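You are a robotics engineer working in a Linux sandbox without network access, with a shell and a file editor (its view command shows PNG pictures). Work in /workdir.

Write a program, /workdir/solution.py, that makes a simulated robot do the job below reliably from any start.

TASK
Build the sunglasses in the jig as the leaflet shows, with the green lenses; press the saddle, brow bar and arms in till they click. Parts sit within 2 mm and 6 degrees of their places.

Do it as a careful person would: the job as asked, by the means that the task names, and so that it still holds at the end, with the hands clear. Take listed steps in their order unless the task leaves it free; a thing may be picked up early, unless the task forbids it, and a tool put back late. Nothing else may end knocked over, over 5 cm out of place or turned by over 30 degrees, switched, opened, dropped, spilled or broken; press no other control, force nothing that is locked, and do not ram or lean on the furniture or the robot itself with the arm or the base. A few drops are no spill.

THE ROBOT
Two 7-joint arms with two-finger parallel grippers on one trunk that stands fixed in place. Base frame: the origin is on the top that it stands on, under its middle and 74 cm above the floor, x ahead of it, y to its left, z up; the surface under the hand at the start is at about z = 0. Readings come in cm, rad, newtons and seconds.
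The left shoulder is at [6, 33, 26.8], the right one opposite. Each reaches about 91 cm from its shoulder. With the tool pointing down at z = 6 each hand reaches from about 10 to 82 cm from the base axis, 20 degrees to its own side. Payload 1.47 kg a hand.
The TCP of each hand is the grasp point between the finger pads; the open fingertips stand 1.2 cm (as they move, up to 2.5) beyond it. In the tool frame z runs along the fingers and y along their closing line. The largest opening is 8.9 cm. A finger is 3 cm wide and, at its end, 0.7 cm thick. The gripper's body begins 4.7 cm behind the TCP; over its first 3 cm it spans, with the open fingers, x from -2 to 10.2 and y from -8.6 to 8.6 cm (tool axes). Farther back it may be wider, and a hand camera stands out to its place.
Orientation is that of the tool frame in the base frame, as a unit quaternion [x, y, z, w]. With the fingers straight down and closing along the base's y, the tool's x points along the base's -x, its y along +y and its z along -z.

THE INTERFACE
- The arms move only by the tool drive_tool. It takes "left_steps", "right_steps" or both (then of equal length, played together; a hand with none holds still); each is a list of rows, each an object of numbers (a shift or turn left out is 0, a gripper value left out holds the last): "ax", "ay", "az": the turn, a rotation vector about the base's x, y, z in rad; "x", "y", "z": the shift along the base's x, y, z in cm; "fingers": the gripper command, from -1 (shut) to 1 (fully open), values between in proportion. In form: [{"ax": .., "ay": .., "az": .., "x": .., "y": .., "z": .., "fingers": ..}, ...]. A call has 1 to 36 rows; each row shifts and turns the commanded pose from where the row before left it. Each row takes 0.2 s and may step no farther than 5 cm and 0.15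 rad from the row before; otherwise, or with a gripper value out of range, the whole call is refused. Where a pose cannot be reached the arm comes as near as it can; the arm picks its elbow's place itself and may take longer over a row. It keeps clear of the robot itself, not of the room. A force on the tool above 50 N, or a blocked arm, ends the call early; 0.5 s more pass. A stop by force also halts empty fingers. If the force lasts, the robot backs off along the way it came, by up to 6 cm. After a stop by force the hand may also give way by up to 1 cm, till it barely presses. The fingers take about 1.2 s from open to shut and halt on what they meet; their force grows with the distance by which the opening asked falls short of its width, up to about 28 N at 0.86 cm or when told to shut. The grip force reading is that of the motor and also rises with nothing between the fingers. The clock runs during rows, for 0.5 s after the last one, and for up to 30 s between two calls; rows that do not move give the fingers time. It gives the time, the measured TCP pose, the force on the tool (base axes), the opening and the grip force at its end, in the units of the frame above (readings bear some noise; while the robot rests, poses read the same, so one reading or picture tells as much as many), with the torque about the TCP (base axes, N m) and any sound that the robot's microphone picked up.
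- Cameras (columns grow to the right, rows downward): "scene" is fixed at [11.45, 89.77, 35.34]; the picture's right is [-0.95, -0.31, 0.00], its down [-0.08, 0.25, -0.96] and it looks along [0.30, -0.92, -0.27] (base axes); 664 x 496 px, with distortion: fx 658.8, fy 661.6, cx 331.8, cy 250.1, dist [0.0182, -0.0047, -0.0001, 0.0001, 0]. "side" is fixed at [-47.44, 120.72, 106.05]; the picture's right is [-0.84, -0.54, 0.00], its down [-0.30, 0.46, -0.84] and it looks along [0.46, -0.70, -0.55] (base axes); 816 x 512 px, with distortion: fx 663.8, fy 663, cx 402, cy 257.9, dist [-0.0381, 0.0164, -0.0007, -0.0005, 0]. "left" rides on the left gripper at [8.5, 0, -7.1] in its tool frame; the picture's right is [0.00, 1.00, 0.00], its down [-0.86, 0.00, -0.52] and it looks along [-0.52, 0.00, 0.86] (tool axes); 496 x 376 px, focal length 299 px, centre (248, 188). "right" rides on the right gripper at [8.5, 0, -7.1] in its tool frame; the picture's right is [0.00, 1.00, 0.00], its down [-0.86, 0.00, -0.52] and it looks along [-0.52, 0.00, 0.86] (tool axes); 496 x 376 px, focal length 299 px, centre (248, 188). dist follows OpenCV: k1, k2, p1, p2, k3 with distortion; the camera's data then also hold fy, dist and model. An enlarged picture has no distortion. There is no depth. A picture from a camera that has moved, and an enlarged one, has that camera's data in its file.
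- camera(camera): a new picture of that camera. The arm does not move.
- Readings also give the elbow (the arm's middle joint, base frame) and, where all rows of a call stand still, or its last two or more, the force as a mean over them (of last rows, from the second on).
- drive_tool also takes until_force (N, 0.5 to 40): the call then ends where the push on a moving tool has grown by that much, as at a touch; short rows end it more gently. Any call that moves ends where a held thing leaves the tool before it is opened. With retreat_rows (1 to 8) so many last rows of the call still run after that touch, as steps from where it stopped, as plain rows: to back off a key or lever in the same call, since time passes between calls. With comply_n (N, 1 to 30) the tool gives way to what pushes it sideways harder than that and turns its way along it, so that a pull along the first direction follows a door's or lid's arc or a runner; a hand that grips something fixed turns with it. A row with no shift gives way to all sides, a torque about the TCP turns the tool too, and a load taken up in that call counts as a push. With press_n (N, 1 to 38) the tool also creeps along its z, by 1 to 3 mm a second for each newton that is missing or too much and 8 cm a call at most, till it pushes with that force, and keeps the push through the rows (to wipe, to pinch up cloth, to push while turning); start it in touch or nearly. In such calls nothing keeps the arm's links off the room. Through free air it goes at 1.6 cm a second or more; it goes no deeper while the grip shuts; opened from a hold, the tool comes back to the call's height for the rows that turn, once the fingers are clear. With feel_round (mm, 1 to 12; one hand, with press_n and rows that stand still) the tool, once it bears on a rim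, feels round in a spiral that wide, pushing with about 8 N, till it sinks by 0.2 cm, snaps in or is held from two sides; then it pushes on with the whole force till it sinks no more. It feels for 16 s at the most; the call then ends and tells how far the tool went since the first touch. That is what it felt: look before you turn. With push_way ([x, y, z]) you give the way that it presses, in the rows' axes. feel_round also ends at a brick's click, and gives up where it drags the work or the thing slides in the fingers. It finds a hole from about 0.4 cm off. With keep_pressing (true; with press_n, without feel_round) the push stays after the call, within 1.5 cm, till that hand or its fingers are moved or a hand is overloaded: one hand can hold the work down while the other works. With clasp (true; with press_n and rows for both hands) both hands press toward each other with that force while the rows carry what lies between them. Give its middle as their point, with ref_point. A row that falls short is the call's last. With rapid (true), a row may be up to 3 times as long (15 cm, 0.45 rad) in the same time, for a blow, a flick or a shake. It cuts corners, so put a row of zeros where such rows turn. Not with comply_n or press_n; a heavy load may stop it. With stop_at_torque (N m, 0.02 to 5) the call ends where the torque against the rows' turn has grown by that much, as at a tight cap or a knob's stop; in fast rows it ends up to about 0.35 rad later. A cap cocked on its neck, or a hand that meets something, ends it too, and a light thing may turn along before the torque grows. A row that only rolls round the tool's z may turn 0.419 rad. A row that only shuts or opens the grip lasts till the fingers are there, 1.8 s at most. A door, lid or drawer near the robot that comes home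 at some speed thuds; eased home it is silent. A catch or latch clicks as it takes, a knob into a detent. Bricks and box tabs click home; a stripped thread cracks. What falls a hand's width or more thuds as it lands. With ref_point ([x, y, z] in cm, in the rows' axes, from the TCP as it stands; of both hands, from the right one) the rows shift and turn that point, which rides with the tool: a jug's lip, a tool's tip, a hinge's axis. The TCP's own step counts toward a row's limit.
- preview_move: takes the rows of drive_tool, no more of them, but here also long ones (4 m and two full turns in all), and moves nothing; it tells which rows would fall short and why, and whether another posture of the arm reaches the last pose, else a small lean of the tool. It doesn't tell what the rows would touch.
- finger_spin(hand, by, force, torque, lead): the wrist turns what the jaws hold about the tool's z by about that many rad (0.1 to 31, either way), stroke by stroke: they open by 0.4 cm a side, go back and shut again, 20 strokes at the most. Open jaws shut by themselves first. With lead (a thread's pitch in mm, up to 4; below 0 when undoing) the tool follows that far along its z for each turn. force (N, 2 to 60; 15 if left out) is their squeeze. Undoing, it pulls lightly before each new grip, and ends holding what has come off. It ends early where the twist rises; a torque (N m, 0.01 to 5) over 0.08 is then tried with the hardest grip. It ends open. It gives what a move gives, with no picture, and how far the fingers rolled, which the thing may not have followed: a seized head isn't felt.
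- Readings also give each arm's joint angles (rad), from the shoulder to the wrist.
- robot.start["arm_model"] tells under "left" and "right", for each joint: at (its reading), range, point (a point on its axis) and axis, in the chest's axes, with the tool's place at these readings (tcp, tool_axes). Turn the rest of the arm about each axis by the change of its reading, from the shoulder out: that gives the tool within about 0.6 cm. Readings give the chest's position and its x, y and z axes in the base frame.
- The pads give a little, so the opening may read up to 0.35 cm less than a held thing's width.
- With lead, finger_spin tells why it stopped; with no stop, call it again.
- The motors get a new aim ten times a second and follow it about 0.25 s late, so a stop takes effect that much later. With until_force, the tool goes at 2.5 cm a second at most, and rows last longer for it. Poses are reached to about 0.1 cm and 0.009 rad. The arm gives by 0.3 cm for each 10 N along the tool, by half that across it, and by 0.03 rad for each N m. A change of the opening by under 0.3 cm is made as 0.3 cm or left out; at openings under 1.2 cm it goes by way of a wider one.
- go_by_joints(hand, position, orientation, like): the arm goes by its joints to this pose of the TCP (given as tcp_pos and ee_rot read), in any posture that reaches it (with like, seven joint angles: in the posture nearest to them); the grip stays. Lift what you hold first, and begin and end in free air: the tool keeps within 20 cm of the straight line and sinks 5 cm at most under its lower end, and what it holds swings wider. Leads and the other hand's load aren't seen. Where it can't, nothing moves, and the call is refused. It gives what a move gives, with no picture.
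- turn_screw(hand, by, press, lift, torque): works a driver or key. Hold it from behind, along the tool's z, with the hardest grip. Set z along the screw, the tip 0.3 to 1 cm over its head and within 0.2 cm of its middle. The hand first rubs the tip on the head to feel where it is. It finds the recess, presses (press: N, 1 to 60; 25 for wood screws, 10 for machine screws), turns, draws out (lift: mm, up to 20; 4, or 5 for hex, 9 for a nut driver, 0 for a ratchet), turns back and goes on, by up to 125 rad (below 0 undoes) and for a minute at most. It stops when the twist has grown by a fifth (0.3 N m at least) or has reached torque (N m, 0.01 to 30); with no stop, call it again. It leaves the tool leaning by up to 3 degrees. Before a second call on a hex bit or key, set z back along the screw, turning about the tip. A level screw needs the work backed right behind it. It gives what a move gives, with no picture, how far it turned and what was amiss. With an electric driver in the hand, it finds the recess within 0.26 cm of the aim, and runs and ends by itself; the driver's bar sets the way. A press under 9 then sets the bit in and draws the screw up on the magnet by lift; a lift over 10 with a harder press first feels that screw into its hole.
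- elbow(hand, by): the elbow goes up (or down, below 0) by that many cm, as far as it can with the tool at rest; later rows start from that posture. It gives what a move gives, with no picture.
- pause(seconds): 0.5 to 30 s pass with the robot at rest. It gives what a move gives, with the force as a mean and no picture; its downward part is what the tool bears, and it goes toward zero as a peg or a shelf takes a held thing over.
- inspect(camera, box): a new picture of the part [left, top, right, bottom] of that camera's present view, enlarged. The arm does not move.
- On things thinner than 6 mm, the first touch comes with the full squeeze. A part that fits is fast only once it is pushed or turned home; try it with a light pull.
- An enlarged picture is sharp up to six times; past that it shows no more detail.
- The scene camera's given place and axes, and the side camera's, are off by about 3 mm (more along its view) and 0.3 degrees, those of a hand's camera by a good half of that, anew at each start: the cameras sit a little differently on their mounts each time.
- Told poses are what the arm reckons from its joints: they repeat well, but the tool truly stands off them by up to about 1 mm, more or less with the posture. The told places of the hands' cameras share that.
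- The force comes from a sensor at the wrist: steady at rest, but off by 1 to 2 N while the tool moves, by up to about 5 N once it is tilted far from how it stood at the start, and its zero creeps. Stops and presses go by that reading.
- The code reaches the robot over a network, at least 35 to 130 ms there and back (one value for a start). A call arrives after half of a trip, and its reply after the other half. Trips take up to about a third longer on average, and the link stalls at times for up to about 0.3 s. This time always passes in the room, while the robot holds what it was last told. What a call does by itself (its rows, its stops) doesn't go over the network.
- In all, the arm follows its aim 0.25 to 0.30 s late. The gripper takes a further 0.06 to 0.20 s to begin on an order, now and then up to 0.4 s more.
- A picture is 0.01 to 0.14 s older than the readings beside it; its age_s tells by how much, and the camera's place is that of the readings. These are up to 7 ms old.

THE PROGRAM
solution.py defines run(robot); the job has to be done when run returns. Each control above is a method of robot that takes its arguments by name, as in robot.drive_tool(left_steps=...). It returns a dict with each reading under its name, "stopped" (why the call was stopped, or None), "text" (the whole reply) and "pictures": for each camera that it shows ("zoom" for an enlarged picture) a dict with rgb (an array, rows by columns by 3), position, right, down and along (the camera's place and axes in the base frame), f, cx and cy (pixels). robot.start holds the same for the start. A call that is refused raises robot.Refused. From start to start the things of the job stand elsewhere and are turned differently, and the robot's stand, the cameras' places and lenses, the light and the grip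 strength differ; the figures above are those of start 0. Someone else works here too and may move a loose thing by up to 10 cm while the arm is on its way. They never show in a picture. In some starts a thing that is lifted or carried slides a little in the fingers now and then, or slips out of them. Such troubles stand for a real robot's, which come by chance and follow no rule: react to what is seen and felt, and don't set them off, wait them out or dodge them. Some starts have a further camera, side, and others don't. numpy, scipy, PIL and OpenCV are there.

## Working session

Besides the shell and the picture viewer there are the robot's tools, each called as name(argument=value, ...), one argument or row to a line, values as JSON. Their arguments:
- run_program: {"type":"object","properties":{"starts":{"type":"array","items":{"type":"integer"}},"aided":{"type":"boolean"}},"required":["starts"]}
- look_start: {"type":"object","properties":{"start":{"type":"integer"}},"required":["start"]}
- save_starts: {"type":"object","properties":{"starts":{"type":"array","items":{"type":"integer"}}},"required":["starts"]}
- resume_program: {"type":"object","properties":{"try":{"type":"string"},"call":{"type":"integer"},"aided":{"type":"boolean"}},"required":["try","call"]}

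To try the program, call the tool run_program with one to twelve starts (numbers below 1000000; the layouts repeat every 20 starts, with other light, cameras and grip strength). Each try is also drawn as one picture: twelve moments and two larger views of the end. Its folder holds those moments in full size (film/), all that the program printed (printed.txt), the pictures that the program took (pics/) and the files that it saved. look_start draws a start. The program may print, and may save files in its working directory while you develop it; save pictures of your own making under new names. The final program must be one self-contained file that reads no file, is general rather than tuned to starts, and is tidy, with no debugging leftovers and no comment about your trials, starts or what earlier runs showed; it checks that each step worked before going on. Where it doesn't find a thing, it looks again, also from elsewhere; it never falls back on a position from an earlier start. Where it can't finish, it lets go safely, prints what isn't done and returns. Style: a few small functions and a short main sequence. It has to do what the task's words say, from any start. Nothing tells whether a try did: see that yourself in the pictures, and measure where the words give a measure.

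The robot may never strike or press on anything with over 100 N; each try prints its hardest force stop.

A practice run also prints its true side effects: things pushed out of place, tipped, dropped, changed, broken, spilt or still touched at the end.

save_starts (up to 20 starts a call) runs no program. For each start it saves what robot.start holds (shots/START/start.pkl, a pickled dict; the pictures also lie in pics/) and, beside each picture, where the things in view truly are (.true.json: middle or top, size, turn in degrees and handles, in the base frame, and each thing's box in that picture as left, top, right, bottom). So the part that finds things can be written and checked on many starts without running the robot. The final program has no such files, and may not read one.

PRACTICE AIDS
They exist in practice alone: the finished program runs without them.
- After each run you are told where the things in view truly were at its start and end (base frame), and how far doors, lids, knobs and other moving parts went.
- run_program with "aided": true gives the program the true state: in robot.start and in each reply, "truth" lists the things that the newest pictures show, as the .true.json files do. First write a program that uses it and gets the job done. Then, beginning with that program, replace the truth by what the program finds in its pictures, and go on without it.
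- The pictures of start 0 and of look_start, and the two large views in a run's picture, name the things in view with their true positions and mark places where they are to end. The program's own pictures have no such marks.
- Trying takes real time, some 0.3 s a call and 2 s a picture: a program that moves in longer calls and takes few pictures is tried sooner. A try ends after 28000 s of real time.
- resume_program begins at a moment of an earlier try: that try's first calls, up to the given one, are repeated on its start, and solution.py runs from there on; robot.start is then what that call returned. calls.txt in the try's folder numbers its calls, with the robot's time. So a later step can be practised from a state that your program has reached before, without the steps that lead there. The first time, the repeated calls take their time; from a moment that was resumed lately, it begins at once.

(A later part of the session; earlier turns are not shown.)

```bash
cd /workdir && cat src/d_*.py src/e_*.py src/f_*.py
```

```text
# ---------------------------------------------------------------- the arm's joints

class Chain:
    """The arm's kinematics, for many postures at once."""

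    def __init__(self, model, chest):
        self.at, self.range = np.array(model["at"]), np.array(model["range"])
        self.points, self.axes = np.array(model["point"]) + chest, unit(np.array(model["axis"]))
        self.tool = shift(*(model["tcp"] + chest))
        self.tool[:3, :3] = Rotation.from_matrix(np.array(model["tool_axes"]).T).as_matrix()
        self.skew = np.cross(np.eye(3), self.axes[:, None])
        self.range[5, 0] = 0.0  # the wrist never flips over

    def forward(self, q):
        """Tool poses, and a point on each joint's axis with that axis."""
        q = np.atleast_2d(q) - self.at
        R, p = np.tile(np.eye(3), (len(q), 1, 1)), np.zeros((len(q), 3))
        points, axes = [], []
        for angle, point, axis, K in zip(q.T[..., None, None], self.points, self.axes, self.skew):
            points.append(R @ point + p)
            axes.append(R @ axis)
            R = R @ (np.eye(3) + np.sin(angle) * K + (1 - np.cos(angle)) * K @ K)
            p = points[-1] - R @ point
        T = np.tile(np.eye(4), (len(q), 1, 1))
        T[:, :3, :3], T[:, :3, 3] = R, p
        return T @ self.tool, np.stack(points, 1), np.stack(axes, 1)

    def solve(self, goal, q, rounds=25):
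        """The postures nearest to q that reach the goal, and which of them are good."""
        q = np.array(np.atleast_2d(q), float)
        for _ in range(rounds):
            T, points, axes = self.forward(q)
            error = np.c_[(goal[:3, 3] - T[:, :3, 3]) / 30,
                          Rotation.from_matrix(goal[:3, :3] @ T[:, :3, :3].transpose(0, 2, 1)).as_rotvec()]
            if np.abs(error).max() < 1e-3:
                break
            J = np.concatenate([np.cross(axes, T[:, None, :3, 3] - points) / 30, axes], 2)
            step = (J @ np.linalg.solve(J.transpose(0, 2, 1) @ J + 0.002 * np.eye(6), error[..., None]))[..., 0]
            q += step / np.maximum(1, np.abs(step).max(1, keepdims=True) / 0.6)
        q = (q - self.range.mean(1) + np.pi) % (2 * np.pi) + self.range.mean(1) - np.pi
        return q, (np.abs(error).max(1) < 3e-3) & (self.slack(q) > 0.08)

    def slack(self, q):
        return np.minimum(q - self.range[:, 0], self.range[:, 1] - q).min(1)

    def postures(self, goal):
        """A spread of elbow-up postures that reach the goal."""
        wrist = goal[:3, 3] - 25 * goal[:3, 2] - self.points[0]
        heading = np.arctan2(wrist[1], wrist[0]) * self.axes[0, 2]
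        seeds = np.array([[heading - swing, lean, swing, 2.2, roll, 1.0, 0]
                          for swing in (-1.2, -0.8, -0.4, 0, 0.4, 0.8, 1.2) for lean in (-0.7, 0.3) for roll in (-1.2, 0, 1.2)])
        T, _, axes = self.forward(seeds)
        seeds[:, 6] = np.arctan2((np.cross(T[:, :3, 0], goal[:3, 0]) * axes[:, 6]).sum(1), T[:, :3, 0] @ goal[:3, 0])
        q, good = self.solve(goal, seeds)
        return q[good]

    def spheres(self, q):
        """Tool poses, and balls round the links from the upper arm to the flange: centres and radii."""
        T, points, axes = self.forward(q)
        shoulder, upper, elbow, wrist, flange = (points[:, i] for i in (1, 2, 3, 4, 6))
        bend = wrist + axes[:, 4] * ((elbow - wrist) * axes[:, 4]).sum(1, keepdims=True)
        outward = -self.axes[0, 2] * axes
        balls = [(shoulder - 7 * outward[:, 1], 6.5), (0.65 * shoulder + 0.35 * upper - 5 * outward[:, 1], 6),
                 (0.35 * shoulder + 0.65 * upper, 5.5), (0.5 * upper + 0.5 * elbow, 7), (elbow + 7.5 * outward[:, 3], 5.5),
                 (0.85 * bend + 0.15 * wrist + 5 * outward[:, 3], 5.5), (0.6 * bend + 0.4 * wrist, 5), (0.4 * bend + 0.6 * wrist, 5),
                 (0.2 * bend + 0.8 * wrist + 4 * outward[:, 5], 5), (wrist + 5.5 * outward[:, 5], 5), (wrist, 5.5),
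                 (flange - 9 * T[:, :3, 2], 5.8), (flange - 3 * T[:, :3, 2], 5), (flange + 3 * T[:, :3, 2], 5.5)]
        return T, np.stack([centre for centre, _ in balls], 1), np.array([radius for _, radius in balls])


# ---------------------------------------------------------------- the hands

WIDE_OPEN = 8.87


class Trouble(Exception):
    """A step did not work out."""


class Hand:
    """One arm with its gripper and camera."""

    def __init__(self, cell, side):
        self.cell, self.side, self.sign = cell, side, 1 if side == "left" else -1
        self.chain = Chain(cell.now["arm_model"][side], np.array(cell.now["chest position"]))
        self.mount = Body(None, np.eye(4), [0.2] * 3 + [0.003] * 3)
        self.aim, self.shunned = self.T, []

    @property
    def T(self):
        T = shift(*self.cell.now[self.side + "_tcp_pos"])
        T[:3, :3] = Rotation.from_quat(self.cell.now[self.side + "_ee_rot"]).as_matrix()
        return T

    @property
    def joints(self):
        return np.array(self.cell.now[self.side + "_joint angles"])

    @property
    def width(self):
        return self.cell.now[self.side + "_width"]

    @property
    def force(self):
        return np.array(self.cell.now[self.side + "_ft_force"])

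    @property
    def other(self):
        return self.cell.hands[self.side == "left"]

    @property
    def part(self):
        return next((part for part in self.cell.parts if part.base is self), None)

    def check_hold(self, stopped):
        part = self.part
        if part and (self.width < 0.1 or "held thing left" in (stopped or "")):
            part.rest_on(None, part.T)
            raise Trouble(f"the {part.name} slipped out of the fingers")

    def drive(self, poses, width=None, **options):
        """One row to each pose; tells why the call stopped, if it did."""
        rows = []
        for T in poses:
            step = np.r_[T[:3, 3] - self.aim[:3, 3], to_twist(T @ inv(self.aim))[3:]]
            rows.append(dict(zip(("x", "y", "z", "ax", "ay", "az"), map(float, step))))
            if width is not None:
                rows[-1]["fingers"] = float(np.clip(2 * width / WIDE_OPEN - 1, -1, 1))
            self.aim = T
        stopped = self.cell.act("drive_tool", **{self.side + "_steps": rows}, **options)
        if stopped or "press_n" in options:
            self.aim = self.T
        self.check_hold(stopped)
        return stopped

    def move(self, goal, step=2.0, **options):
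        """Go straight to the goal, that many cm a row."""
        way, swing = goal[:3, 3] - self.aim[:3, 3], to_twist(goal @ inv(self.aim))[3:]
        count = int(np.clip(np.ceil(max(np.linalg.norm(way) / step, np.linalg.norm(swing) / 0.1)), 1, 36))
        shares = np.arange(1, count + 1)[:, None] / count
        poses = from_twist(shares * np.r_[0, 0, 0, swing]) @ self.aim
        poses[:, :3, 3] = self.aim[:3, 3] + shares * way
        return self.drive(poses, **options)

    def settle(self, goal, point):
        """Nudge the aim till a point that rides with the tool truly stands where the goal would put it, seen from above."""
        local = apply(inv(goal), point)
        for _ in range(4):
            if np.abs(apply(self.T, local) - point)[..., :2].max() > 0.04:
                self.drive([goal @ inv(self.T) @ self.aim])

    def push(self, force, depth, idle):
        """Bear straight down till a click, that force beyond the idle one, or that depth; then ease off."""
        clicks, start = self.cell.clicks, self.T[:3, 3]
        for _ in range(20):
            felt, moved = self.force - idle, self.T[:3, 3] - start
            step = 0.025 * (felt - [0, 0, min(felt[2] + 7, force + 3)]) - moved * [0.6, 0.6, 0]
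            if self.cell.clicks > clicks or felt[2] > force or moved[2] < -depth or self.drive([shift(*step) @ self.aim]):
                break
        self.drive([self.T])

    def feel_for_hole(self, idle):
        self.drive([self.aim] * 3, press_n=float(10 + idle[2]), push_way=[0, 0, -1], feel_round=2)
        self.drive([self.T])

    def grip(self, width):
        self.drive([self.aim], width)

    def jump(self, goal, q):
        quaternion = Rotation.from_matrix(goal[:3, :3]).as_quat()
        stopped = self.cell.act("go_by_joints", hand=self.side, position=goal[:3, 3].tolist(),
                                 orientation=quaternion.tolist(), like=q.tolist())
        self.aim = self.T if stopped else goal
        self.check_hold(stopped)
        if stopped:
            raise Trouble(f"the {self.side} arm was stopped on its way: {stopped}")

    def picture(self):
        return View(self.cell.ask("camera", camera=self.side)["pictures"][self.side], self.mount, self.cell.grippers())

    def zoom(self, points, margin):
        """An enlarged picture that takes in the points."""
        camera = apply(inv(self.T @ CAMERA @ self.mount.T), points)
        depth, size = np.maximum(camera[:, 2:], 5), np.array([248, 188])
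        uv = np.clip(camera[:, :2] / depth * 299, -size, size)
        half = size * np.clip(((np.ptp(uv, axis=0) / 2 + margin * 299 / depth.min()) / size).max(), 1 / 6, 1)
        middle = size + np.clip((uv.min(0) + uv.max(0)) / 2, half - size, size - half)
        frame = [int(round(v)) for v in (*(middle - half), *(middle + half))]
        return View(self.cell.ask("inspect", camera=self.side, box=frame)["pictures"]["zoom"], self.mount, self.cell.grippers())


def viewpoint(target, distance, heading, pitch, lift=0):
    """The tool pose whose camera sees the target along this heading and pitch, lift degrees off its axis, away from the fingers."""
    eye = apply(shift(*target) @ turn("z", heading) @ turn("y", pitch), [-distance, 0, 0])
    return shift(*eye) @ turn("z", heading) @ turn("y", pitch - lift - 58.77) @ DOWN @ shift(*-CAMERA[:3, 3])


# ---------------------------------------------------------------- getting about

TRAVEL_HEIGHT = 7.3
MAST_LEAN = 0.26


def hand_balls(width, load=None):
    """Balls (x, y, z, radius) round the hand, and round the points of its load, in the tool's axes."""
    y, tip = width / 2, finger_reach(width)
    balls = [(0, 0, -10, 5.8), (8.9, 0, -8.4, 2.8), (-4.5, 0, -10, 2.8)]
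    for s in 1, -1:
        balls += [(0, s * (y + 0.3), tip - 1.4, 1.9), (0, s * (y + 1), tip - 4, 2), (0, s * (3 + 0.8 * y), -6, 2.8)]
    return np.array(balls + [(*p, 0.6) for p in (() if load is None else load)])


def present_balls(hand):
    return hand_balls(hand.width, hand.part and apply(hand.part.relative, hand.part.shape.hull))


def arm_balls(hand, q, balls):
    T, centres, radii = hand.chain.spheres(q)
    return np.concatenate([centres, apply(T, balls[:, :3])], 1), np.r_[radii, balls[:, 3]]


def above(T, balls):
    """The pose straight over T at which the hand is high enough to travel."""
    return shift(z=max(0, TRAVEL_HEIGHT + 0.4 - (apply(T, balls[:, :3])[:, 2] - balls[:, 3]).min())) @ T


def room_gap(hand, q, balls, neighbour, floor=TRAVEL_HEIGHT):
    """For each posture, what is left (cm) beyond the needed distance from the room and from the rest of the robot."""
    cell = hand.cell
    centres, radii = arm_balls(hand, q, balls)
    x, y, z = centres.transpose(2, 0, 1)
    gaps = [y - radii - cell.right_wall - 2.5, cell.far_wall - x - radii - 2, 10 * (z - radii - floor),
            np.hypot(x + MAST_LEAN * (z - 9), y) - radii - np.where(z < 22, 9, 6)]
    if cell.leaflet:
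        gaps.append(LEAFLET.distance(apply(inv(cell.leaflet.T), centres.reshape(-1, 3))).reshape(x.shape) - radii - 1.5)
    for sx, sy, sz in hand.chain.points[0], hand.other.chain.points[0]:
        gaps.append((np.linalg.norm([x - sx, y - sy, np.maximum(z - sz - 3, 0)], axis=0) - radii - 7)[:, 6:])
    if neighbour:
        apart = np.linalg.norm(centres[:, :, None] - neighbour[0][0], axis=3) - radii[:, None] - neighbour[1]
        gaps.append((apart - np.where(np.maximum(radii[:, None], neighbour[1]) > 4, 2.0, 0.5)).min(2))
    return np.min([gap.min(1) for gap in gaps], axis=0)


def other_arm(hand, sink=0):
    """The balls round the other arm, as it stands and when its hand has gone down by that much."""
    centres, radii = arm_balls(hand.other, hand.other.joints, present_balls(hand.other))
    return (np.concatenate([centres, centres[:, 9:] - [0, 0, sink]], 1), np.r_[radii, radii[9:]]) if sink else (centres, radii)


def parking(hand):
    """The pose and posture high over the hand's own side, from where its camera sees that half of the table."""
    return lookout(hand, 30 if hand.side == "left" else -18 if hand.cell.right_wall > -57 else -25)


@functools.lru_cache
def lookout(hand, y):
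    T = viewpoint([37, y, 0], 51, 15 * hand.sign, 72)
    q = hand.chain.postures(T)
    return T, q[awkwardness(hand, q, 3 * room_gap(hand, q, hand_balls(WIDE_OPEN), None) - 3).argmin()]


def parked_arm(hand):
    return arm_balls(hand, parking(hand)[1], hand_balls(WIDE_OPEN))


def awkwardness(hand, q, gap):
    near_limits, twisted_wrist = np.maximum(0.45 - hand.chain.slack(q), 0), ramp(np.abs(q[:, 4]), 1.4, 2.4)
    shunned = sum(np.abs(q - posture).max(1) < 0.25 for posture in hand.shunned)
    return 0.3 * np.abs(q[:, 2]) + 3 * near_limits + twisted_wrist + 2 * shunned + 0.25 * np.maximum(3 - gap, 0)


def choose_posture(hand, poses, balls, neighbour=None):
    """The cost and joints of the best posture at the first pose from which straight moves reach the later ones, or None.

    The other arm counts as parked, unless its balls are given."""
    q = later = hand.chain.postures(poses[0])
    if len(q) == 0:
        return None
    gap = room_gap(hand, q, balls, neighbour or parked_arm(hand.other))
    cost = np.where(gap > 0, awkwardness(hand, q, gap), np.inf)
    for T in poses[1:]:
        before = later
        later, reached = hand.chain.solve(T, before)
        gap = room_gap(hand, later, balls, None, floor=-9)
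        good = reached & (gap > 0) & (np.abs(later - before).max(1) < 0.9)
        cost = np.maximum(cost, np.where(good, awkwardness(hand, later, gap), np.inf))
    best = np.argmin(cost + 0.05 * np.abs(q - hand.joints).sum(1))
    return (cost[best], q[best]) if np.isfinite(cost[best]) else None


def cheapest(options, judge):
    """Options begin with a cost; judge adds to it and gives a result, or None. Returns the best total and result, or None."""
    best = None
    for cost, *option in sorted(options, key=lambda entry: entry[0]):
        if best and cost > best[0] - 0.2:
            break
        verdict = judge(*option)
        if verdict and (best is None or cost + verdict[0] < best[0]):
            best = cost + verdict[0], verdict[1]
    return best


def routes(hand, goal):
    """Lists of postures that lead freely to the goal posture, short ones first."""
    start, rng, balls, neighbour = hand.joints, np.random.default_rng(0), present_balls(hand), other_arm(hand)

    def between(share, lift):
        q = start + share * (goal - start)
        return q + lift * (np.array([q[0], -0.5, q[2], 2.2, 0, 1.4, q[6]]) - q)

    def is_free(a, b):
        s = np.linspace(0, 1, int(8 + 12 * np.abs(b - a).max()))[:, None]
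        p = hand.chain.forward(a + s * (b - a))[0][:, :3, 3]
        if np.linalg.norm(p - (p[0] + s * (p[-1] - p[0])), axis=1).max() > 16 or p[:, 2].min() < min(p[0, 2], p[-1, 2]) - 3.5:
            return False
        if hand.part and p[:, 0].max() > max(p[0, 0], p[-1, 0], 44) + 2:
            return False
        gap = room_gap(hand, a + s * (b - a), balls, neighbour)
        return gap.min() > min(0, gap[0] - 0.3) and gap[-1] > -0.3

    options = [[]] + [[between(share, lift) for share in shares] for shares in ([0.5], [0.3, 0.7], [0, 1]) for lift in (0, 0.3, 0.7)]
    for k in range(600):
        options.append([between(share, 0.8 * rng.random()) + rng.normal(0, 0.1 + k / 1200, 7) for share in np.sort(rng.random(1 + k % 3))])
    for stops in options:
        path = [start, *stops, goal]
        if all(hand.chain.slack(q[None])[0] > 0.1 for q in stops) and all(map(is_free, path, path[1:])):
            yield stops


def follow_a_route(hand, goal, q):
    """Tells whether the robot accepted one of the routes to the goal."""
    for attempt in range(5):
        stops = next(itertools.islice(routes(hand, q), attempt, None), None)
        if stops is None:
            break
        with contextlib.suppress(hand.cell.robot.Refused):
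            for stop in stops:
                hand.jump(hand.chain.forward(stop)[0][0], stop)
            hand.jump(goal, q)
            return True
    return False


def travel(hand, *poses, q=None):
    """Go through free air to the first pose, in a posture that keeps the arm clear there and at the later poses."""
    for _ in range(3):
        if q is None:
            choice = choose_posture(hand, poses, present_balls(hand), other_arm(hand))
            if choice is None:
                raise Trouble(f"the {hand.side} hand cannot reach a pose")
            q = choice[1]
        if follow_a_route(hand, poses[0], q):
            return
        hand.shunned.append(q)
        q = None
    raise Trouble(f"the {hand.side} arm found no way")


def rise(hand):
    """Go straight up to the height for travel."""
    goal = above(hand.aim, present_balls(hand))
    if goal[2, 3] > hand.aim[2, 3] + 0.3:
        hand.move(goal, 1.5)


def park(hand):
    rise(hand)
    goal, q = parking(hand)
    if np.abs(goal - hand.aim).max() > 0.05:
        travel(hand, goal, q=q)
    if not hand.part and hand.width < WIDE_OPEN - 0.5:
        hand.grip(WIDE_OPEN)


def park_both(cell):
    try:
        park(cell.hands[0])
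    except Trouble:
        park(cell.hands[1])
    for hand in cell.hands:
        park(hand)


def go_and_face(hand, points, headings, pitch, distance, blockers=(), sink=0):
    """Go where the hand's camera sees the points freely, as nearly as may be along one of the headings; returns the heading."""
    target, balls, neighbour, options = (points.min(0) + points.max(0)) / 2, present_balls(hand), other_arm(hand, sink), []
    for heading in range(0, 360, 12):
        off = np.abs((heading - np.array(headings) + 180) % 360 - 180).min()
        for steeper in (0, 12, 25) if off < 80 else ():
            T = viewpoint(target, distance, heading, pitch + steeper, 6)
            options.append((off / 35 + steeper / 20, T, heading))

    def judge(T, heading):
        choice = choose_posture(hand, [T], balls, neighbour)
        return choice and (choice[0] + 4 * hidden(points, (T @ CAMERA)[:3, 3], blockers).mean(), (T, choice[1], heading))

    while best := cheapest(options, judge):
        T, q, heading = best[1]
        if follow_a_route(hand, T, q):
            return heading
        options = [option for option in options if abs((option[2] - heading + 180) % 360 - 180) > 30]
    raise Trouble(f"the {hand.side} hand has no view of a place")
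```

```bash
cd /workdir && cat src/g_*.py src/h_*.py
```

```text
# ---------------------------------------------------------------- finding things in pictures

ON_TABLE = [1, 1, 0.01, 0.001, 0.001, 0.1]


def find_plate(views, face, size, xs, ys):
    """The pose of a thing that faces the robot, from how a rectangular face of it stands out from the mat."""
    side = np.linspace(-1, 1, 7)
    ring = np.r_[grid(side, (-1, 1), (0,)), grid((-1, 1), side, (0,))]
    inner, outer = (apply(face, ring * [size[0] / 2 + d, size[1] / 2 + d, 0]) for d in (-0.8, 0.8))
    poses = from_twist(grid(np.arange(*xs), np.arange(*ys), (0,), (0,), (0,), np.radians(np.arange(-132, -47, 4))))
    score = np.zeros(len(poses))
    for view in views:
        mat = cv2.GaussianBlur((view.colours["mat"] - 0.5) * ~view.covered(view.hands), (0, 0), 2)
        score += (view.lookup(mat, apply(poses, outer)) - view.lookup(mat, apply(poses, inner))).mean(1)
    if score.max() < 0.3:
        raise Trouble("the jig, a board or the leaflet was not found")
    return poses[score.argmax()]


def mat_extent(views):
    """How far the mat is seen to reach to the right and ahead: the walls stand no nearer."""
    spots = grid(np.arange(15, 95.0), np.arange(-85, 60.0), (0,)).reshape(80, -1, 3)
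    mat = np.max([view.lookup(view.colours["mat"], spots) for view in views], axis=0) > 0.6
    return spots[0, mat.sum(0) > 8, 1].min(), spots[mat.sum(1) > 8, 0, 0].max()


def blobs(view, shape, known):
    """The places of patches in the shape's colour that no known body explains, those whose length suits best first."""
    mask = (view.colours[shape.colour] > 0.4) & ~view.covered((*view.hands, *known))
    patches = {}
    for share in 0.3, 0.8:
        link = np.ones((int((0.5 + share * shape.radius) * view.scale(view.on_level(view.centre, 2)[0])),) * 2, np.uint8)
        count, labels = cv2.connectedComponents(cv2.dilate(mask.astype(np.uint8), link))
        for label in range(1, count):
            pixels = np.argwhere(mask & (labels == label))[:, ::-1]
            middle, sides, _ = cv2.minAreaRect(view.on_level(pixels, 2)[:, :2].astype(np.float32))
            if len(pixels) > 12:
                patches[middle] = abs(np.log(max(sides) / (1.8 * shape.radius) + 1e-3))
    return [np.r_[middle, 2] for middle in sorted(patches, key=patches.get) if patches[middle] < 0.9]


def coverage(view, body, blockers):
    """The share of the body's visible bulk that shows in its colour."""
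    points = apply(body.T, body.shape.points - 0.1 * (body.shape.n1 + body.shape.n2))
    visible = ~hidden(points, view.T[:3, 3], (*blockers, *view.hands)) & view.inside(view.project(points))
    return view.lookup(view.colours[body.shape.colour], points[None])[0, visible].sum() / (visible.sum() + 1)


def match_silhouettes(views, shape, place, known):
    """Poses of any orientation near the place whose outlines agree with the coloured patches, best first."""
    rng, patches = np.random.default_rng(0), []
    for view in views:
        scale, near = view.scale(place), np.zeros(view.rgb.shape[:2], np.uint8)
        cv2.circle(near, view.project(place).astype(int), int((shape.radius + 2) * scale), 1, -1)
        mask = ((view.colours[shape.colour] > 0.5) & ~view.covered((*view.hands, *known))).astype(np.uint8) * near
        mask = cv2.morphologyEx(mask, cv2.MORPH_OPEN, np.ones((3, 3), np.uint8))
        if mask.sum() < 0.15 * scale ** 2:
            return []
        border = spread(np.argwhere(mask > cv2.erode(mask, None))[:, ::-1].astype(np.float32), 50)
        patches.append((view, scale, border, cv2.distanceTransform(1 - mask, cv2.DIST_L2, 3) / scale))
    model, cap = spread(shape.points, 110), 0.3 * shape.radius

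    def misfit(poses):
        total = 0
        for view, scale, border, distance in patches:
            uv = view.project(apply(poses, model)).astype(np.float32)
            nearest = ((uv ** 2).sum(2, keepdims=True) - 2 * uv @ border.T).min(1) + (border ** 2).sum(1)
            total += np.minimum(sample(distance, uv), cap).mean(1) + np.minimum(np.sqrt(np.abs(nearest)) / scale, cap).mean(1)
        return total

    across = [np.eye(3) - np.outer(ray, ray) for ray in (view.rays(border.mean(0))[0] for view, _, border, _ in patches)]
    centre = np.linalg.solve(sum(across) + 0.01 * np.eye(3), sum(M @ view.T[:3, 3] for M, view in zip(across, views)) + 0.01 * place)
    middle = shift(*model.mean(0))
    poses = shift(*centre) @ from_twist(np.c_[np.zeros((3000, 3)), Rotation.random(3000, 0).as_rotvec()]) @ inv(middle)
    costs = misfit(poses)
    for step, count in zip(np.geomspace(0.25, 0.03, 12), np.geomspace(60, 12, 12).astype(int)):
        best = poses[np.argsort(costs)[:count]]
        moves = rng.normal(0, step, (1000 // count, 1, 6)) * np.r_[[0.4 * shape.radius] * 3, 0.6 * shape.radius / (shape.sweep + 0.3)]
        moves[0] = 0
        trials = best @ middle @ from_twist(moves[:, 0])[:, None] @ inv(middle)
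        table = misfit(trials.reshape(-1, 4, 4)).reshape(-1, count)
        poses, costs = trials[table.argmin(0), np.arange(count)], table.min(0)
    return list(poses[np.argsort(costs)[:3]])


def best_fit(views, shape, guesses, blockers, give, combine):
    """The score and the pose of the best fit to the pictures that one of the guesses leads to."""
    found, reaches = [(0.0, None)], np.geomspace(0.06 + 0.03 * shape.radius, 0.025, 4)
    for T in guesses:
        body = Body(shape, T, give)
        score = support(fit(views, [body], blockers, reaches, [view.slop for view in views]), body, combine)
        score *= ramp(max(coverage(view, body, blockers) for view in views), 0.1, 0.6)
        found.append((score - 0.02 * np.linalg.norm(to_twist(inv(T) @ body.T) / give), body.T))
    return max(found, key=lambda entry: entry[0])


def slip_in_fingers(views, part, tool):
    """The part's pose after the shift and turn between the pads that best puts its colour within its outline."""
    pad, radius = tool @ shift(z=2), part.shape.radius
    steps, swings = np.arange(-1.2, 1.21, 0.12), np.arange(-0.5, 0.5, 0.12 / radius)
    twists = grid(steps, (0,), steps, (0,), swings - swings[np.abs(swings).argmin()], (0,))
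    poses = pad @ from_twist(twists) @ inv(pad) @ part.T
    score = -0.05 * np.linalg.norm(twists * [1, 0, 1, 0, 2, 0], axis=1)
    for view in views:
        eye = view.T[:3, 3]
        points, probes, _, out, contour = part.shape.outline(apply(inv(part.T), eye))
        use = np.flatnonzero(contour & ~hidden(apply(part.T, probes), eye, (part, *view.hands)))
        use = use[::len(use) // 90 + 1]
        if len(use) > 10:
            image = cv2.GaussianBlur(view.colours[part.shape.colour], (0, 0), 0.05 * view.scale(part.T[:3, 3]))
            for side in SIDES:
                score -= side * view.lookup(image, apply(poses, points[use] + 0.1 * side * out[use])).mean(1)
    return poses[score.argmax()]


# ---------------------------------------------------------------- the parts and the ways to hold them

POKE_WIDTH = 1.3
Grasp = collections.namedtuple("Grasp", "T width cost")
Kind = collections.namedtuple("Kind", "shape two_faced span hover entry presses grasps")


def pinch(axis, width, point, tilt, slide=0.0):
    """The tool pose on a part for fingers that close along its axis, with the tips at the point, slid along their width."""
    lean = {"x": turn("x", -tilt) @ turn("z", 90), "y": turn("y", tilt), "z": turn("z", tilt) @ turn("x", -90)}[axis]
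    return shift(*point) @ lean @ shift(slide) @ DOWN @ shift(z=-finger_reach(width))


def poke(x, z, lean=0):
    """The tool pose for pressing on a part's top with one fingertip, or its corner, at a slant that keeps it from folding in."""
    return shift(x, 0, z) @ turn("x", 12) @ pinch("y", POKE_WIDTH, (0, -POKE_WIDTH / 2 - 0.15, 0), lean, -1.5 * np.sign(lean))


def grasps(axis, width, *rows):
    """Each row holds a cost, then what pinch takes; the camera may be on either side."""
    return [Grasp(pinch(axis, width, *row) @ turn("z", flip), width, cost) for cost, *row in rows for flip in (0, 180)]


FRONT_KIND = Kind(
    FRONT, True, 7.0, (0, 0, 1.0), 0.15, [],
    grasps("y", 0.69, (0, (0, 0, 2), 0), (0.6, (0, 0, 2.75), 0), *[row for s in SIDES for row in (
        (0.3, (s * 0.9, 0, 2), 0), (0.4, (0, 0, 2.2), s * 25), (1.5, (s * 4.5, 0, 1), 0))])
    + grasps("x", 2.35, *[row for s in SIDES for row in (
        (2, (0, -s * 0.25, 3.2), s * 55, s * 1.35), (2, (0, 0, 2.9), s * 40, s * 0.9), (2, (0, 0, 2.9), s * 25, s * 0.9),
        (2, (0, -s * 0.27, 4), s * 90))])
    + grasps("z", 1.1, *[(2, (s * 7.95, y, 3.25), tilt) for s in SIDES for y, tilt in ((-0.27, 0), (0.6, 180))]))
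LENS_KIND = Kind(
    LENS, True, 0, (0, 0, 3.7), 0.15, [],
    grasps("y", 0.22, (0, (0, 0, 2.2), 0), (0.5, (0, 0, 2.9), 0), *[(0.6, (0, 0, 2.5), s * 20) for s in SIDES])
    + grasps("x", 4.96, *[(0, (0, -s * 0.09, 2.4), s * 90) for s in SIDES])
    + grasps("z", 3.79, *[(0.5, (s * 0.8, -t * 0.09, 1.9), 90 - t * 90) for s in SIDES for t in SIDES]))
SADDLE_KIND = Kind(
    SADDLE, False, 0, (0, 0.7, 1.0), 0.33, [poke(0, 0.26, s * 35) for s in SIDES],
    grasps("x", 1.02, (0, (0, 0.55, 0.15), 55), (0.3, (0, 0.5, 0.1), 45, 0.7), (0.5, (0, 0.5, -0.05), 30, 1.35), (0.8, (0, 0.45, -0.3), 10, 1.6),
           (0.6, (0, 0.5, 0.15), 64), (1, (0, 0.3, 0.15), 85))
    + grasps("x", 2.58, *[row for s in SIDES for row in (
        (1, (0, 0.65 - s * 0.19, -2.6), s * 90), (1, (0, 0.65 - s * 0.19, -1.95), s * 60, s * 1.35))])
    + grasps("y", 0.52, *[(1, (s * x, 0.65, z), s * tilt, s * slide) for s in SIDES for x, z, tilt, slide in (
        (0.6, -1.5, 100, 1.5), (0.7, -1.5, 125, 1.2), (0.8, -1.35, 150, 0.6), (0.6, -1.6, 75, 1.5))]))
BROW_KIND = Kind(
    BROW, False, 6.8, (0, 0, 1.3), 0.4, [poke(0, 1.0), poke(6, 1.15), poke(-6, 1.15)],
    grasps("y", 0.7, (0, (0, 0, 0.12), 0), *[row for s in SIDES for row in (
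        (0.6, (s * 1.8, 0, 0.12), 0), (0.5, (s * 4, 0, 1.05), s * 145, -s * 1.35))])
    + grasps("z", 1.16, *[(0, (s * 4.4, -t * 0.28, 0.58), 90 - t * 90) for s in SIDES for t in SIDES]))
TEMPLE_KIND = Kind(
    TEMPLE, False, 0, (0, 0, 1.4), 0.38, [poke(1.2, 0.96)],
    grasps("y", 0.44, (0, (1.2, 0, 0.15), 0), (0.2, (0.3, 0, 0.12), -33, 1.35), (0.9, (1.2, 0, 0.6), 0), (0.2, (3.1, 0, 0.3), 30),
           (0.5, (2.9, 0, 0.35), 45), (2.5, (3.9, 0, 0), 0), (0.5, (6, 0, 0.8), 180))
    + grasps("z", 0.68, *[(0, (x, -t * 0.17, 0.58), 90 - t * 90) for x in (5.5, 7) for t in SIDES]))


class Part:
    """A part of the sunglasses. Its base is what it rests on or is held by, or None while its place is unknown."""

    def __init__(self, name, kind, seat, host):
        self.name, self.kind, self.shape, self.seat, self.host = name, kind, kind.shape, seat, host
        self.base, self.relative, self.clicked, self.done, self.misses = None, np.eye(4), False, False, []

    @property
    def T(self):
        return self.base.T @ self.relative if self.base else self.relative

    @property
    def goal(self):
        return self.host.T @ self.seat

    @property
    def hull(self):
        return apply(self.T, self.shape.hull)

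    @property
    def held(self):
        return isinstance(self.base, Hand)

    @property
    def leeway(self):
        """How far (cm, rad) the part may be off, in its own axes. Between the pads it can only slide and swing."""
        across = np.abs(self.relative[1, :3])
        return np.r_[0.3 - 0.2 * across, 0.008 + 0.07 * across] if self.held else np.array([0.3] * 3 + [0.05] * 3)

    def misplacement(self, lift=(0, 0, 0)):
        """How far the part stands beside and above its seat (cm), or a place lifted from it, and how far it is turned (degrees)."""
        error, ends = inv(self.goal @ shift(*lift)) @ self.T, grid((-self.kind.span, self.kind.span), (0,), (0,))
        moved = apply(error, ends) - ends
        return np.abs(moved[:, :2]).max(), moved[:, 2].max(), np.degrees(np.linalg.norm(to_twist(error)[3:]))

    def sits(self, height):
        return (np.array(self.misplacement()) < [0.2, height, 6 if self.kind.presses else 3]).all()

    def rest_on(self, base, T):
        self.base, self.relative = base, inv(base.T) @ T if base else T


def tilt_of(tool):
    return np.degrees(np.arccos(np.clip(-tool[2, 2], -1, 1)))


def clearance(tool, width, bodies, limit=0.5):
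    """The least distance between the hand at this opening and the bodies, up to the limit."""
    hand = hand_shape(round(width, 1))
    for body in bodies:
        T = inv(tool) @ body.T
        limit = body.shape.gap(apply(inv(T), hand.points), hand.gap(apply(T, body.shape.points), limit))
    return limit


def headroom(tool, width):
    return apply(tool, hand_shape(round(width, 1)).points)[:, 2].min()


def seat_poses(part, hold):
    """The tool poses for a first look, for a close one, and at the seat."""
    hover = part.goal @ shift(*part.kind.hover) @ inv(hold)
    return shift(z=5.5) @ hover, hover, part.goal @ inv(hold)


def seating_cost(hand, part, hold, width):
    """How awkward it is to seat the part when it is held like this, or None where that cannot be done."""
    poses = seat_poses(part, hold)
    if tilt_of(poses[2]) > 66:
        return None
    obstacles = hand.cell.obstacles(part)
    gap = min(clearance(shift(z=part.kind.entry - 0.05) @ poses[2], w, obstacles) for w in (width, width + 1))
    choice = gap > 0 and choose_posture(hand, poses, hand_balls(width + 1))
    return choice[0] + 3 * max(0.15 - gap, 0) if choice else None


def partners(hand, part, hold, width):
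    """The grasps by which the other hand could take the part over and seat it, with their costs."""
    giver = [Body(hand_shape(round(w, 1)), inv(hold)) for w in (width, width + 0.8)]
    for grasp in part.kind.grasps:
        if tilt_of(part.goal @ grasp.T) < 66:
            gap = min(clearance(grasp.T @ shift(z=-back), grasp.width + 1.3, giver) for back in (0, 2))
            cost = seating_cost(hand.other, part, inv(grasp.T), grasp.width) if gap > 0.15 else None
            if cost is not None:
                opposed = max(0.0, -grasp.T[:3, 2] @ hold[2, :3] - 0.3)
                yield grasp.cost + cost + 4 * (0.5 - gap) + 2 * opposed, grasp


def plan_pick(cell, part):
    """The hand, the grasp and the opening by which to pick the part up."""
    obstacles = cell.obstacles(part)

    def judge(hand, grasp, opening):
        tool = part.T @ grasp.T
        ready, balls = tool @ shift(z=-2), hand_balls(opening)
        gap = min(clearance(T, w, obstacles) for T, w in ((tool, grasp.width), (tool, opening), (ready, opening), (shift(z=2) @ ready, opening)))
        if gap < 0 or headroom(tool, grasp.width) < -0.1 or clearance(tool, opening, [part]) < 0.1:
            return None
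        choice = choose_posture(hand, [above(ready, balls), ready, tool], balls)
        if choice is None:
            return None
        onward = seating_cost(hand, part, inv(grasp.T), grasp.width)
        if onward is None:
            onward = 4 + min([cost for cost, _ in partners(hand, part, inv(grasp.T), grasp.width)], default=20)
        return choice[0] + onward + 4 * max(0.15 - gap, 0), (hand, grasp, opening)

    def cost(grasp):
        return grasp.cost + tilt_of(part.T @ grasp.T) / 60 + sum(np.allclose(grasp.T[:, 3], missed.T[:, 3]) for missed in part.misses)

    options = [(cost(grasp) + 1.4 - play - hand.sign * part.T[1, 3] / 40, hand, grasp, grasp.width + play)
               for grasp in part.kind.grasps if tilt_of(part.T @ grasp.T) < 52 for hand in cell.hands for play in (1.4, 0.7)]
    best = cheapest(options, judge)
    if best is None:
        raise Trouble(f"there is no room to grip the {part.name}")
    return best[1]


def plan_hand_over(giver, part):
    """The taker's grasp, and for the giver and the taker each a pose and a posture in which they meet."""
    taker, first = giver.other, inv(part.relative)

    def judge(grasp, meeting):
        held, ready = meeting @ first, meeting @ grasp.T @ shift(z=-9)
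        give = choose_posture(giver, [held, held @ shift(z=-7)], present_balls(giver))
        take = give and choose_posture(taker, [ready, meeting @ grasp.T], hand_balls(grasp.width + 1.3),
                                       arm_balls(giver, give[1], present_balls(giver)))
        return take and (give[0] + take[0], (grasp, held, give[1], ready, take[1]))

    options = []
    for cost, grasp in sorted(partners(giver, part, part.relative, giver.width), key=lambda entry: entry[0])[:4]:
        across = unit(giver.sign * (grasp.T[:3, 2] - first[:3, 2]))
        ahead = unit(np.cross(across, -grasp.T[:3, 2] - first[:3, 2] + 1e-3))
        upright = np.eye(4)
        upright[:3, :3] = ahead, across, np.cross(ahead, across)
        for x, z, *angles in grid((27, 35), (16, 22), (-25, 0, 25), (-40, 0, 40), (-35, 0, 35)):
            meeting = shift(x, 0, z) @ turn("xyz", angles) @ upright @ shift(*-grasp.T[:3, 3])
            options.append((cost + np.abs(angles).sum() / 70 + z / 20, grasp, meeting))
    best = cheapest(options, judge)
```

```bash
cd /workdir && cat src/i_*.py src/j_*.py
```

```text
# ---------------------------------------------------------------- what the robot knows of its workplace

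class Cell:
    """The robot and the things round it."""

    def __init__(self, robot):
        self.robot, self.now, self.clicks = robot, robot.start, 0
        self.hands = [Hand(self, "left"), Hand(self, "right")]
        self.right_wall, self.far_wall, self.leaflet, self.spares = -49, 64, None, []
        self.table, self.jig = Body(None, np.eye(4)), Body(JIG, np.eye(4))
        self.left_board, self.right_board = Body(LEFT_BOARD, np.eye(4)), Body(RIGHT_BOARD, np.eye(4))
        self.front = Part("frame front", FRONT_KIND, shift(0, -6, 1.82), self.jig)
        self.lenses = [Part("green lens", LENS_KIND, turn("z", angle) @ shift(3.425, 0, 0.39), self.front) for angle in (0, 180)]
        self.saddle = Part("nose saddle", SADDLE_KIND, shift(z=3.41), self.front)
        self.brow = Part("brow bar", BROW_KIND, shift(z=3.8), self.front)
        self.temples = [Part("temple arm", TEMPLE_KIND, shift(6.85 * s, 0.875, 3.79) @ turn("z", 90), self.front) for s in SIDES]
        self.parts = [self.front, *self.lenses, self.saddle, self.brow, *self.temples]

    def ask(self, name, **arguments):
        reply = getattr(self.robot, name)(**arguments)
        self.clicks += bool(re.search("heard:.*(snap|click)", reply["text"]))
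        return reply

    def act(self, name, **arguments):
        self.now = self.ask(name, **arguments)
        return self.now["stopped"]

    def grippers(self):
        return [Body(hand_shape(round(hand.width, 1), False), hand.T) for hand in self.hands]

    def other_parts(self, part):
        return [other for other in self.parts + self.spares if other is not part and other.base]

    def obstacles(self, part):
        return [self.jig, self.left_board, self.right_board, *self.other_parts(part)]

    def hand_near(self, place):
        """The hand on that side, with the other one out of its way."""
        hand = self.hands[int(place[1] < self.jig.T[1, 3])]
        park(hand.other)
        rise(hand)
        return hand


def survey(cell):
    """Find the jig, the boards, the leaflet and the walls."""
    park_both(cell)
    views = [hand.picture() for hand in cell.hands]
    jig = find_plate(views, shift(z=1.3), (20, 17), (18, 48), (-16, 22))
    x, y = jig[:2, 3]
    left, right = (find_plate(views, shift(z=1.2), (25, 25), (x - 16, x + 17), ys) for ys in ((y + 18, y + 46), (y - 46, y - 18)))
    fitted = [Body(JIG, jig, ON_TABLE), Body(LEFT_BOARD, left, ON_TABLE), Body(RIGHT_BOARD, right, ON_TABLE)]
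    fit(views, fitted, reaches=(0.6, 0.3, 0.15, 0.08))
    cell.jig.T, cell.left_board.T, cell.right_board.T = (body.T for body in fitted)
    leaflet = find_plate(views, shift(0, 9.65, 13.25) @ turn("x", 53.9), (42, 32.8), (x + 8, x + 28), (y - 14, y + 15))
    cell.leaflet = Body(LEAFLET, leaflet @ turn("z", 90))
    cell.right_wall, cell.far_wall = mat_extent(views)


def calibrate(cell):
    """Find how the hands' cameras sit on their mounts, from pictures of the jig from three sides."""
    views, points = [], apply(cell.jig.T, JIG.hull)
    for hand in cell.hands:
        for heading in 0, -90 * hand.sign, 180:
            go_and_face(hand, points, [heading], 58, 27)
            views.append(hand.zoom(points, 1))
        park(hand)
    fit(views, [Body(JIG, cell.jig.T, ON_TABLE)], (), (0.3, 0.15, 0.08, 0.04, 0.03), [hand.mount for hand in cell.hands])


def stock_take(cell):
    """Note the parts that are kept in holders, and tell the green lenses from the others."""
    cell.brow.rest_on(cell.left_board, cell.left_board.T @ shift(0, 0.5, 2.6))
    for temple, x in zip(cell.temples, (8.2, 2)):
        temple.rest_on(cell.right_board, cell.right_board.T @ shift(x, -6.48, 3.6) @ turn("z", 90))
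    racked = [Body(LENS, cell.right_board.T @ shift(-8.17, y, 1.5)) for y in (-8.85, -3.05, 2.75, 8.55)]
    points = np.concatenate([apply(lens.T, LENS.hull) for lens in racked])
    hand = cell.hand_near(points[0])
    go_and_face(hand, points, facing(cell.right_board.T), 45, 30)
    view = hand.zoom(points, 1)
    racked.sort(key=lambda lens: -coverage(view, lens, [cell.right_board, *racked]))
    cell.spares = [Part("spare lens", LENS_KIND, None, None) for _ in racked[2:]]
    for part, lens in zip(cell.lenses + cell.spares, racked):
        part.rest_on(cell.right_board, lens.T)


def facing(T):
    """The two headings along the pose's y axis."""
    heading = np.degrees(np.arctan2(T[1, 1], T[0, 1]))
    return [heading, heading + 180]


def recognise(cell, part, views, place, guesses, either_way):
    """The part's pose in the pictures, from one of the guesses or in any orientation near the place; None if it is not there."""
    obstacles, loose = cell.obstacles(part), [0.5] * 3 + [0.2] * 3

    def both_ways(poses):
        return [T @ turn("z", angle) for T in poses for angle in (0, 180)]

    score, T = best_fit(views, part.shape, both_ways(guesses) if either_way else guesses, obstacles, part.leeway, np.mean)
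    if score < 0.5:
        guesses = match_silhouettes(views, part.shape, place, cell.other_parts(part))
        score, T = max((score + 0.05, T), best_fit(views, part.shape, both_ways(guesses), obstacles, loose, min), key=lambda entry: entry[0])
    return T if score > 0.4 else None


def close_views(cell, part, points, headings):
    """Pictures of the points from two sides."""
    hand, obstacles = cell.hand_near(points.mean(0)), cell.obstacles(part)
    heading = go_and_face(hand, points, headings, 50, 21, obstacles)
    first = hand.zoom(points, 1.5)
    go_and_face(hand, points, [heading - 70, heading + 70], 50, 21, obstacles)
    return [first, hand.zoom(points, 1.5)]


def look_closely(cell, part, points, guesses):
    """Tells whether the part was found at the points."""
    views = close_views(cell, part, points, facing(guesses[0]) if guesses else [0])
    for board in cell.left_board, cell.right_board:
        if board.shape.gap(apply(inv(board.T), points), 3) < 3:
            body = Body(board.shape, board.T, np.multiply(ON_TABLE, 0.1))
            fit(views, [body], cell.other_parts(None), (0.15, 0.08, 0.04))
            board.T = body.T
    T = recognise(cell, part, views, (points.min(0) + points.max(0)) / 2, guesses, part.kind.two_faced)
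    if T is not None:
        part.rest_on(part.base or cell.table, T)
    return T is not None


def likely_places(cell, part):
    """Places that show the part's colour, in pictures from more and more sides."""
    areas = sorted((cell.left_board, cell.jig, cell.right_board), key=lambda area: np.linalg.norm(area.T[:2, 3] - part.T[:2, 3]))
    for heading, area in itertools.product((0, 90, 270, 180), areas):
        hand = cell.hand_near(area.T[:3, 3] - [0, np.sin(np.radians(heading)), 0])
        go_and_face(hand, apply(area.T, area.shape.hull), [heading], 68, 36)
        yield from blobs(hand.picture(), part.shape, [cell.leaflet, *cell.other_parts(part)])[:2]


def locate(cell, part):
    """Find the part where it was left, or else search the table for it."""
    if part.base is None and np.linalg.norm(part.misplacement()[:2]) < 5:
        part.rest_on(part.host, part.goal)
    if part.base and look_closely(cell, part, part.hull, [part.T]):
        return
    part.rest_on(None, part.T)
    for place in likely_places(cell, part):
        if look_closely(cell, part, place + grid(SIDES, SIDES, (-0.2, 0.2)) * 0.8 * part.shape.radius, []):
            return
    raise Trouble(f"the {part.name} was not found")


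def track(cell, part, first=False, views=None):
    """Find the part in the fingers or at its seat; returns the pictures."""
    views = views or [hand.zoom(part.hull, 4 if first else 2) for hand in cell.hands]
    guesses = [part.T, slip_in_fingers(views, part, part.base.T)] if part.held else [part.T]
    T = recognise(cell, part, views, apply(part.T, part.shape.middle), guesses, first and part.kind.two_faced)
    if T is None:
        raise Trouble(f"the {part.name} is not seen where it should be")
    part.rest_on(part.base, T)
    return views


def measure(cell, part, first=False, views=None):
    """Find the part together with what it goes into."""
    views = track(cell, part, first, views)
    body, built = Body(part.shape, part.T, part.leeway / 2), [other for other in cell.parts if other.done and other is not cell.front]
    hosts = {host: Body(host.shape, host.T, [0.07] * 3 + [0.005] * 3) for host in (cell.jig, part.host)}
    sightings = fit(views, [body, *hosts.values()], built, (0.12, 0.06, 0.04, 0.025), [view.slop for view in views])
    if support(sightings, hosts[part.host], max) < 0.35:
        raise Trouble(f"the seat of the {part.name} is not seen where it should be")
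    cell.jig.T = hosts[cell.jig].T
    if part is not cell.front:
        cell.front.rest_on(cell.jig, hosts[cell.front].T)
    part.rest_on(part.base, body.T)


# ---------------------------------------------------------------- the steps

def close_on(hand, part, grasp):
    """Shut the fingers and check that they have the part."""
    hand.grip(0)
    if not max(0.1, grasp.width - 0.4) < hand.width < grasp.width + 0.3:
        hand.grip(grasp.width + 1.4)
        hand.move(hand.aim @ shift(z=-2), 1)
        part.misses.append(grasp)
        raise Trouble(f"the fingers missed the {part.name}")
    offset = inv(hand.T) @ part.T @ grasp.T
    part.rest_on(hand, hand.T @ shift(offset[0, 3], 0, offset[2, 3]) @ inv(grasp.T))


def let_go(hand, part, base, back=2):
    part.rest_on(base, part.T)
    hand.grip(hand.width + 0.9)
    hand.move(hand.aim @ shift(z=-back), 1)


def pick(cell, part):
    hand, grasp, opening = plan_pick(cell, part)
    tool = part.T @ grasp.T
    ready = tool @ shift(z=-2)
    park(hand.other)
    hand.grip(opening)
    travel(hand, above(ready, hand_balls(opening)), ready, tool)
    blocked = hand.move(ready, 1.5, until_force=6)
    if blocked or coverage(hand.zoom(part.hull, 1), part, cell.obstacles(part)) < 0.3:
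        raise Trouble(f"the {part.name} is no longer where it was seen")
    if hand.move(tool, 0.3, until_force=4) and np.linalg.norm(hand.T[:3, 3] - tool[:3, 3]) > 0.35:
        part.misses.append(grasp)
        raise Trouble(f"the fingers met something on their way to the {part.name}")
    close_on(hand, part, grasp)
    hand.move(shift(z=1.5) @ hand.aim, 0.5)
    rise(hand)


def put_down(cell, part):
    """Lay the part on a free spot of the table."""
    hand, balls, obstacles = part.base, present_balls(part.base), cell.obstacles(part)

    def judge(T):
        free = min(body.shape.gap(apply(inv(body.T), T[:3, 3:].T * [1, 1, 0]), 20) for body in obstacles) > part.shape.radius / 2 + 1.5
        choice = free and clearance(T, hand.width + 1, obstacles) > 0.3 and choose_posture(hand, [above(T, balls), T], balls)
        return choice and (choice[0], T)

    lowest = min(apply(DOWN @ part.relative, part.shape.hull)[:, 2].min(), headroom(DOWN, hand.width))
    options = [(np.hypot(x - 30, y) / 20, shift(x, y, -lowest) @ turn("z", yaw) @ DOWN)
               for x, y, yaw in grid(np.arange(18, 56, 2), np.arange(-36, 44, 2), (0, 90 * hand.sign))]
    best = cheapest(options, judge)
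    if best is None:
        raise Trouble(f"there is no room to lay the {part.name} down")
    park(hand.other)
    travel(hand, above(best[1], balls), best[1])
    hand.move(shift(z=-0.3) @ best[1], 0.5, until_force=3)
    let_go(hand, part, cell.table)
    rise(hand)


def hand_over(cell, part):
    """Pass the part to the other hand, in a grasp that suits its seat."""
    giver, taker = part.base, part.base.other
    plan = plan_hand_over(giver, part)
    if plan is None:
        put_down(cell, part)
        raise Trouble(f"the {part.name} could not be gripped in a way that suits its seat")
    grasp, held, giver_posture, ready, taker_posture = plan
    park(taker)
    travel(giver, held, q=giver_posture)
    taker.grip(grasp.width + 1.3)
    travel(taker, ready, q=taker_posture)
    track(cell, part, first=True)
    if clearance(part.T @ grasp.T, taker.width, [cell.grippers()[giver.sign < 0]]) < 0.05:
        raise Trouble(f"the {part.name} has shifted in the fingers")
    taker.move(part.T @ grasp.T @ shift(z=-3), 1.5)
    track(cell, part)
    taker.move(part.T @ grasp.T, 0.3, until_force=4)
    close_on(taker, part, grasp)
    giver.grip(giver.width + 0.8)
    giver.move(giver.aim @ shift(z=-7), 1)
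    park(giver)


def carry(cell, part):
    """Bring the part over its seat in a grasp that suits it, with the other hand's camera watching."""
    for _ in range(4):
        hand = part.base
        if seating_cost(hand, part, part.relative, hand.width) is None:
            hand_over(cell, part)
            continue
        park(hand.other)
        travel(hand, *seat_poses(part, part.relative))
        low = apply(part.goal @ shift(*part.kind.hover), part.shape.hull)
        lowered = Body(hand_shape(round(hand.width, 1)), seat_poses(part, part.relative)[1])
        go_and_face(hand.other, low, facing(hand.T), 25, 23, [lowered, *cell.obstacles(part)], sink=6)
        measure(cell, part, first=True)
        if part.misplacement()[2] < 25 and seating_cost(hand, part, part.relative, hand.width) is not None:
            return
    raise Trouble(f"the {part.name} could not be brought to its seat")


def line_up(cell, part):
    """Hold the part just over its seat, as the pictures show it."""
    hand = part.base
    hand.move(shift(z=1) @ seat_poses(part, part.relative)[1], 1.5)
    for _ in range(3):
        hover = seat_poses(part, part.relative)[1]
        hand.move(hover, 0.5, until_force=4)
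        measure(cell, part)
        if (np.array(part.misplacement(part.kind.hover)) < [0.2, 0.3, 2.5]).all():
            break
    over = shift(z=part.kind.hover[2]) @ seat_poses(part, part.relative)[2]
    hand.move(over, 0.5)
    hand.settle(over, apply(over @ part.relative, grid((-part.kind.span, part.kind.span), (0,), (0,))))


def insert(cell, part):
    """Lower the part into its seat, feeling for the way in where it meets a rim, and let go of it."""
    hand, depth = part.base, part.kind.hover[2] + 0.15
    for attempt in range(4):
        line_up(cell, part)
        clicks, idle = cell.clicks, hand.force
        hand.move(shift(z=-depth) @ hand.aim, 0.3, until_force=3)
        if part.misplacement()[1] > part.kind.entry:
            hand.push(5, part.misplacement()[1], idle)
        if attempt and part.misplacement()[1] > part.kind.entry:
            hand.feel_for_hole(idle)
        part.clicked = cell.clicks > clicks
        if not part.clicked:
            measure(cell, part)
        if part.clicked or part.sits(part.kind.entry):
            let_go(hand, part, part.host)
            return rise(hand)
        hand.move(shift(z=depth - part.misplacement()[1]) @ hand.aim, 0.5)
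    raise Trouble(f"the {part.name} does not go into its seat")


def press(cell, part, spot):
    """Press on a spot of the part, harder and harder till it clicks."""
    balls, clicks = hand_balls(POKE_WIDTH), cell.clicks

    def judge(hand, T):
        choice = choose_posture(hand, [above(T, balls), T], balls)
        return choice and (choice[0], (hand, T))

    best = cheapest([(0, hand, part.goal @ spot @ turn("z", flip)) for hand in cell.hands for flip in (0, 180)], judge)
    if best:
        hand, T = best[1]
        park(hand.other)
        hand.grip(POKE_WIDTH)
        travel(hand, above(T, balls), T)
        hand.move(shift(z=part.kind.entry + 0.3) @ T, 1)
        hand.settle(shift(z=part.kind.entry + 0.3) @ T, T[:3, 3])
        hand.push(40, part.kind.entry + 0.9, hand.force)
        part.clicked |= cell.clicks > clicks
        rise(hand)


def press_home(cell, part):
    """Press the part down till it has clicked and is seen to lie flush."""
    for spot in part.kind.presses:
        if not part.clicked or part.misplacement()[1] > 0.12:
            press(cell, part, spot)
        measure(cell, part, views=close_views(cell, part, part.hull, facing(part.T)))
        if part.clicked and part.sits(0.12):
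            return
        if not part.clicked and not part.sits(part.kind.entry):
            break
    if not part.clicked and not part.sits(0.05):
        raise Trouble(f"the {part.name} did not click")


def fit_part(cell, part):
    if not part.held and not part.clicked:
        locate(cell, part)
        if not part.sits(part.kind.entry):
            pick(cell, part)
    if part.held:
        carry(cell, part)
        insert(cell, part)
        if not part.kind.presses:
            measure(cell, part)
    if part.kind.presses:
        press_home(cell, part)
    elif not part.sits(part.kind.entry):
        raise Trouble(f"the {part.name} does not sit in its place")


def clear_away(cell):
    for hand in cell.hands:
        if hand.part:
            put_down(cell, hand.part)
    park_both(cell)


def persist(cell, step, *arguments, tries=6):
    """Do the step; after trouble get the hands clear, look at the table anew and try again."""
    for attempt in range(tries):
        try:
            if attempt:
                survey(cell)
            return step(cell, *arguments)
        except (Trouble, cell.robot.Refused) as trouble:
            print("Trouble:", trouble)
    raise Trouble("too many tries")


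def run(robot):
    cell = Cell(robot)
    try:
        for step in survey, calibrate, survey, stock_take:
            persist(cell, step, tries=3)
        for part in cell.front, cell.saddle:
            part.rest_on(None, cell.left_board.T)
            persist(cell, locate, part, tries=2)
        for part in cell.parts:
            persist(cell, fit_part, part)
            part.rest_on(part.host, part.T if part is cell.front else part.goal)
            part.done = True
    except Trouble:
        print("Not done:", ", ".join(part.name for part in cell.parts if not part.done))
    with contextlib.suppress(Trouble):
        persist(cell, clear_away, tries=3)
```

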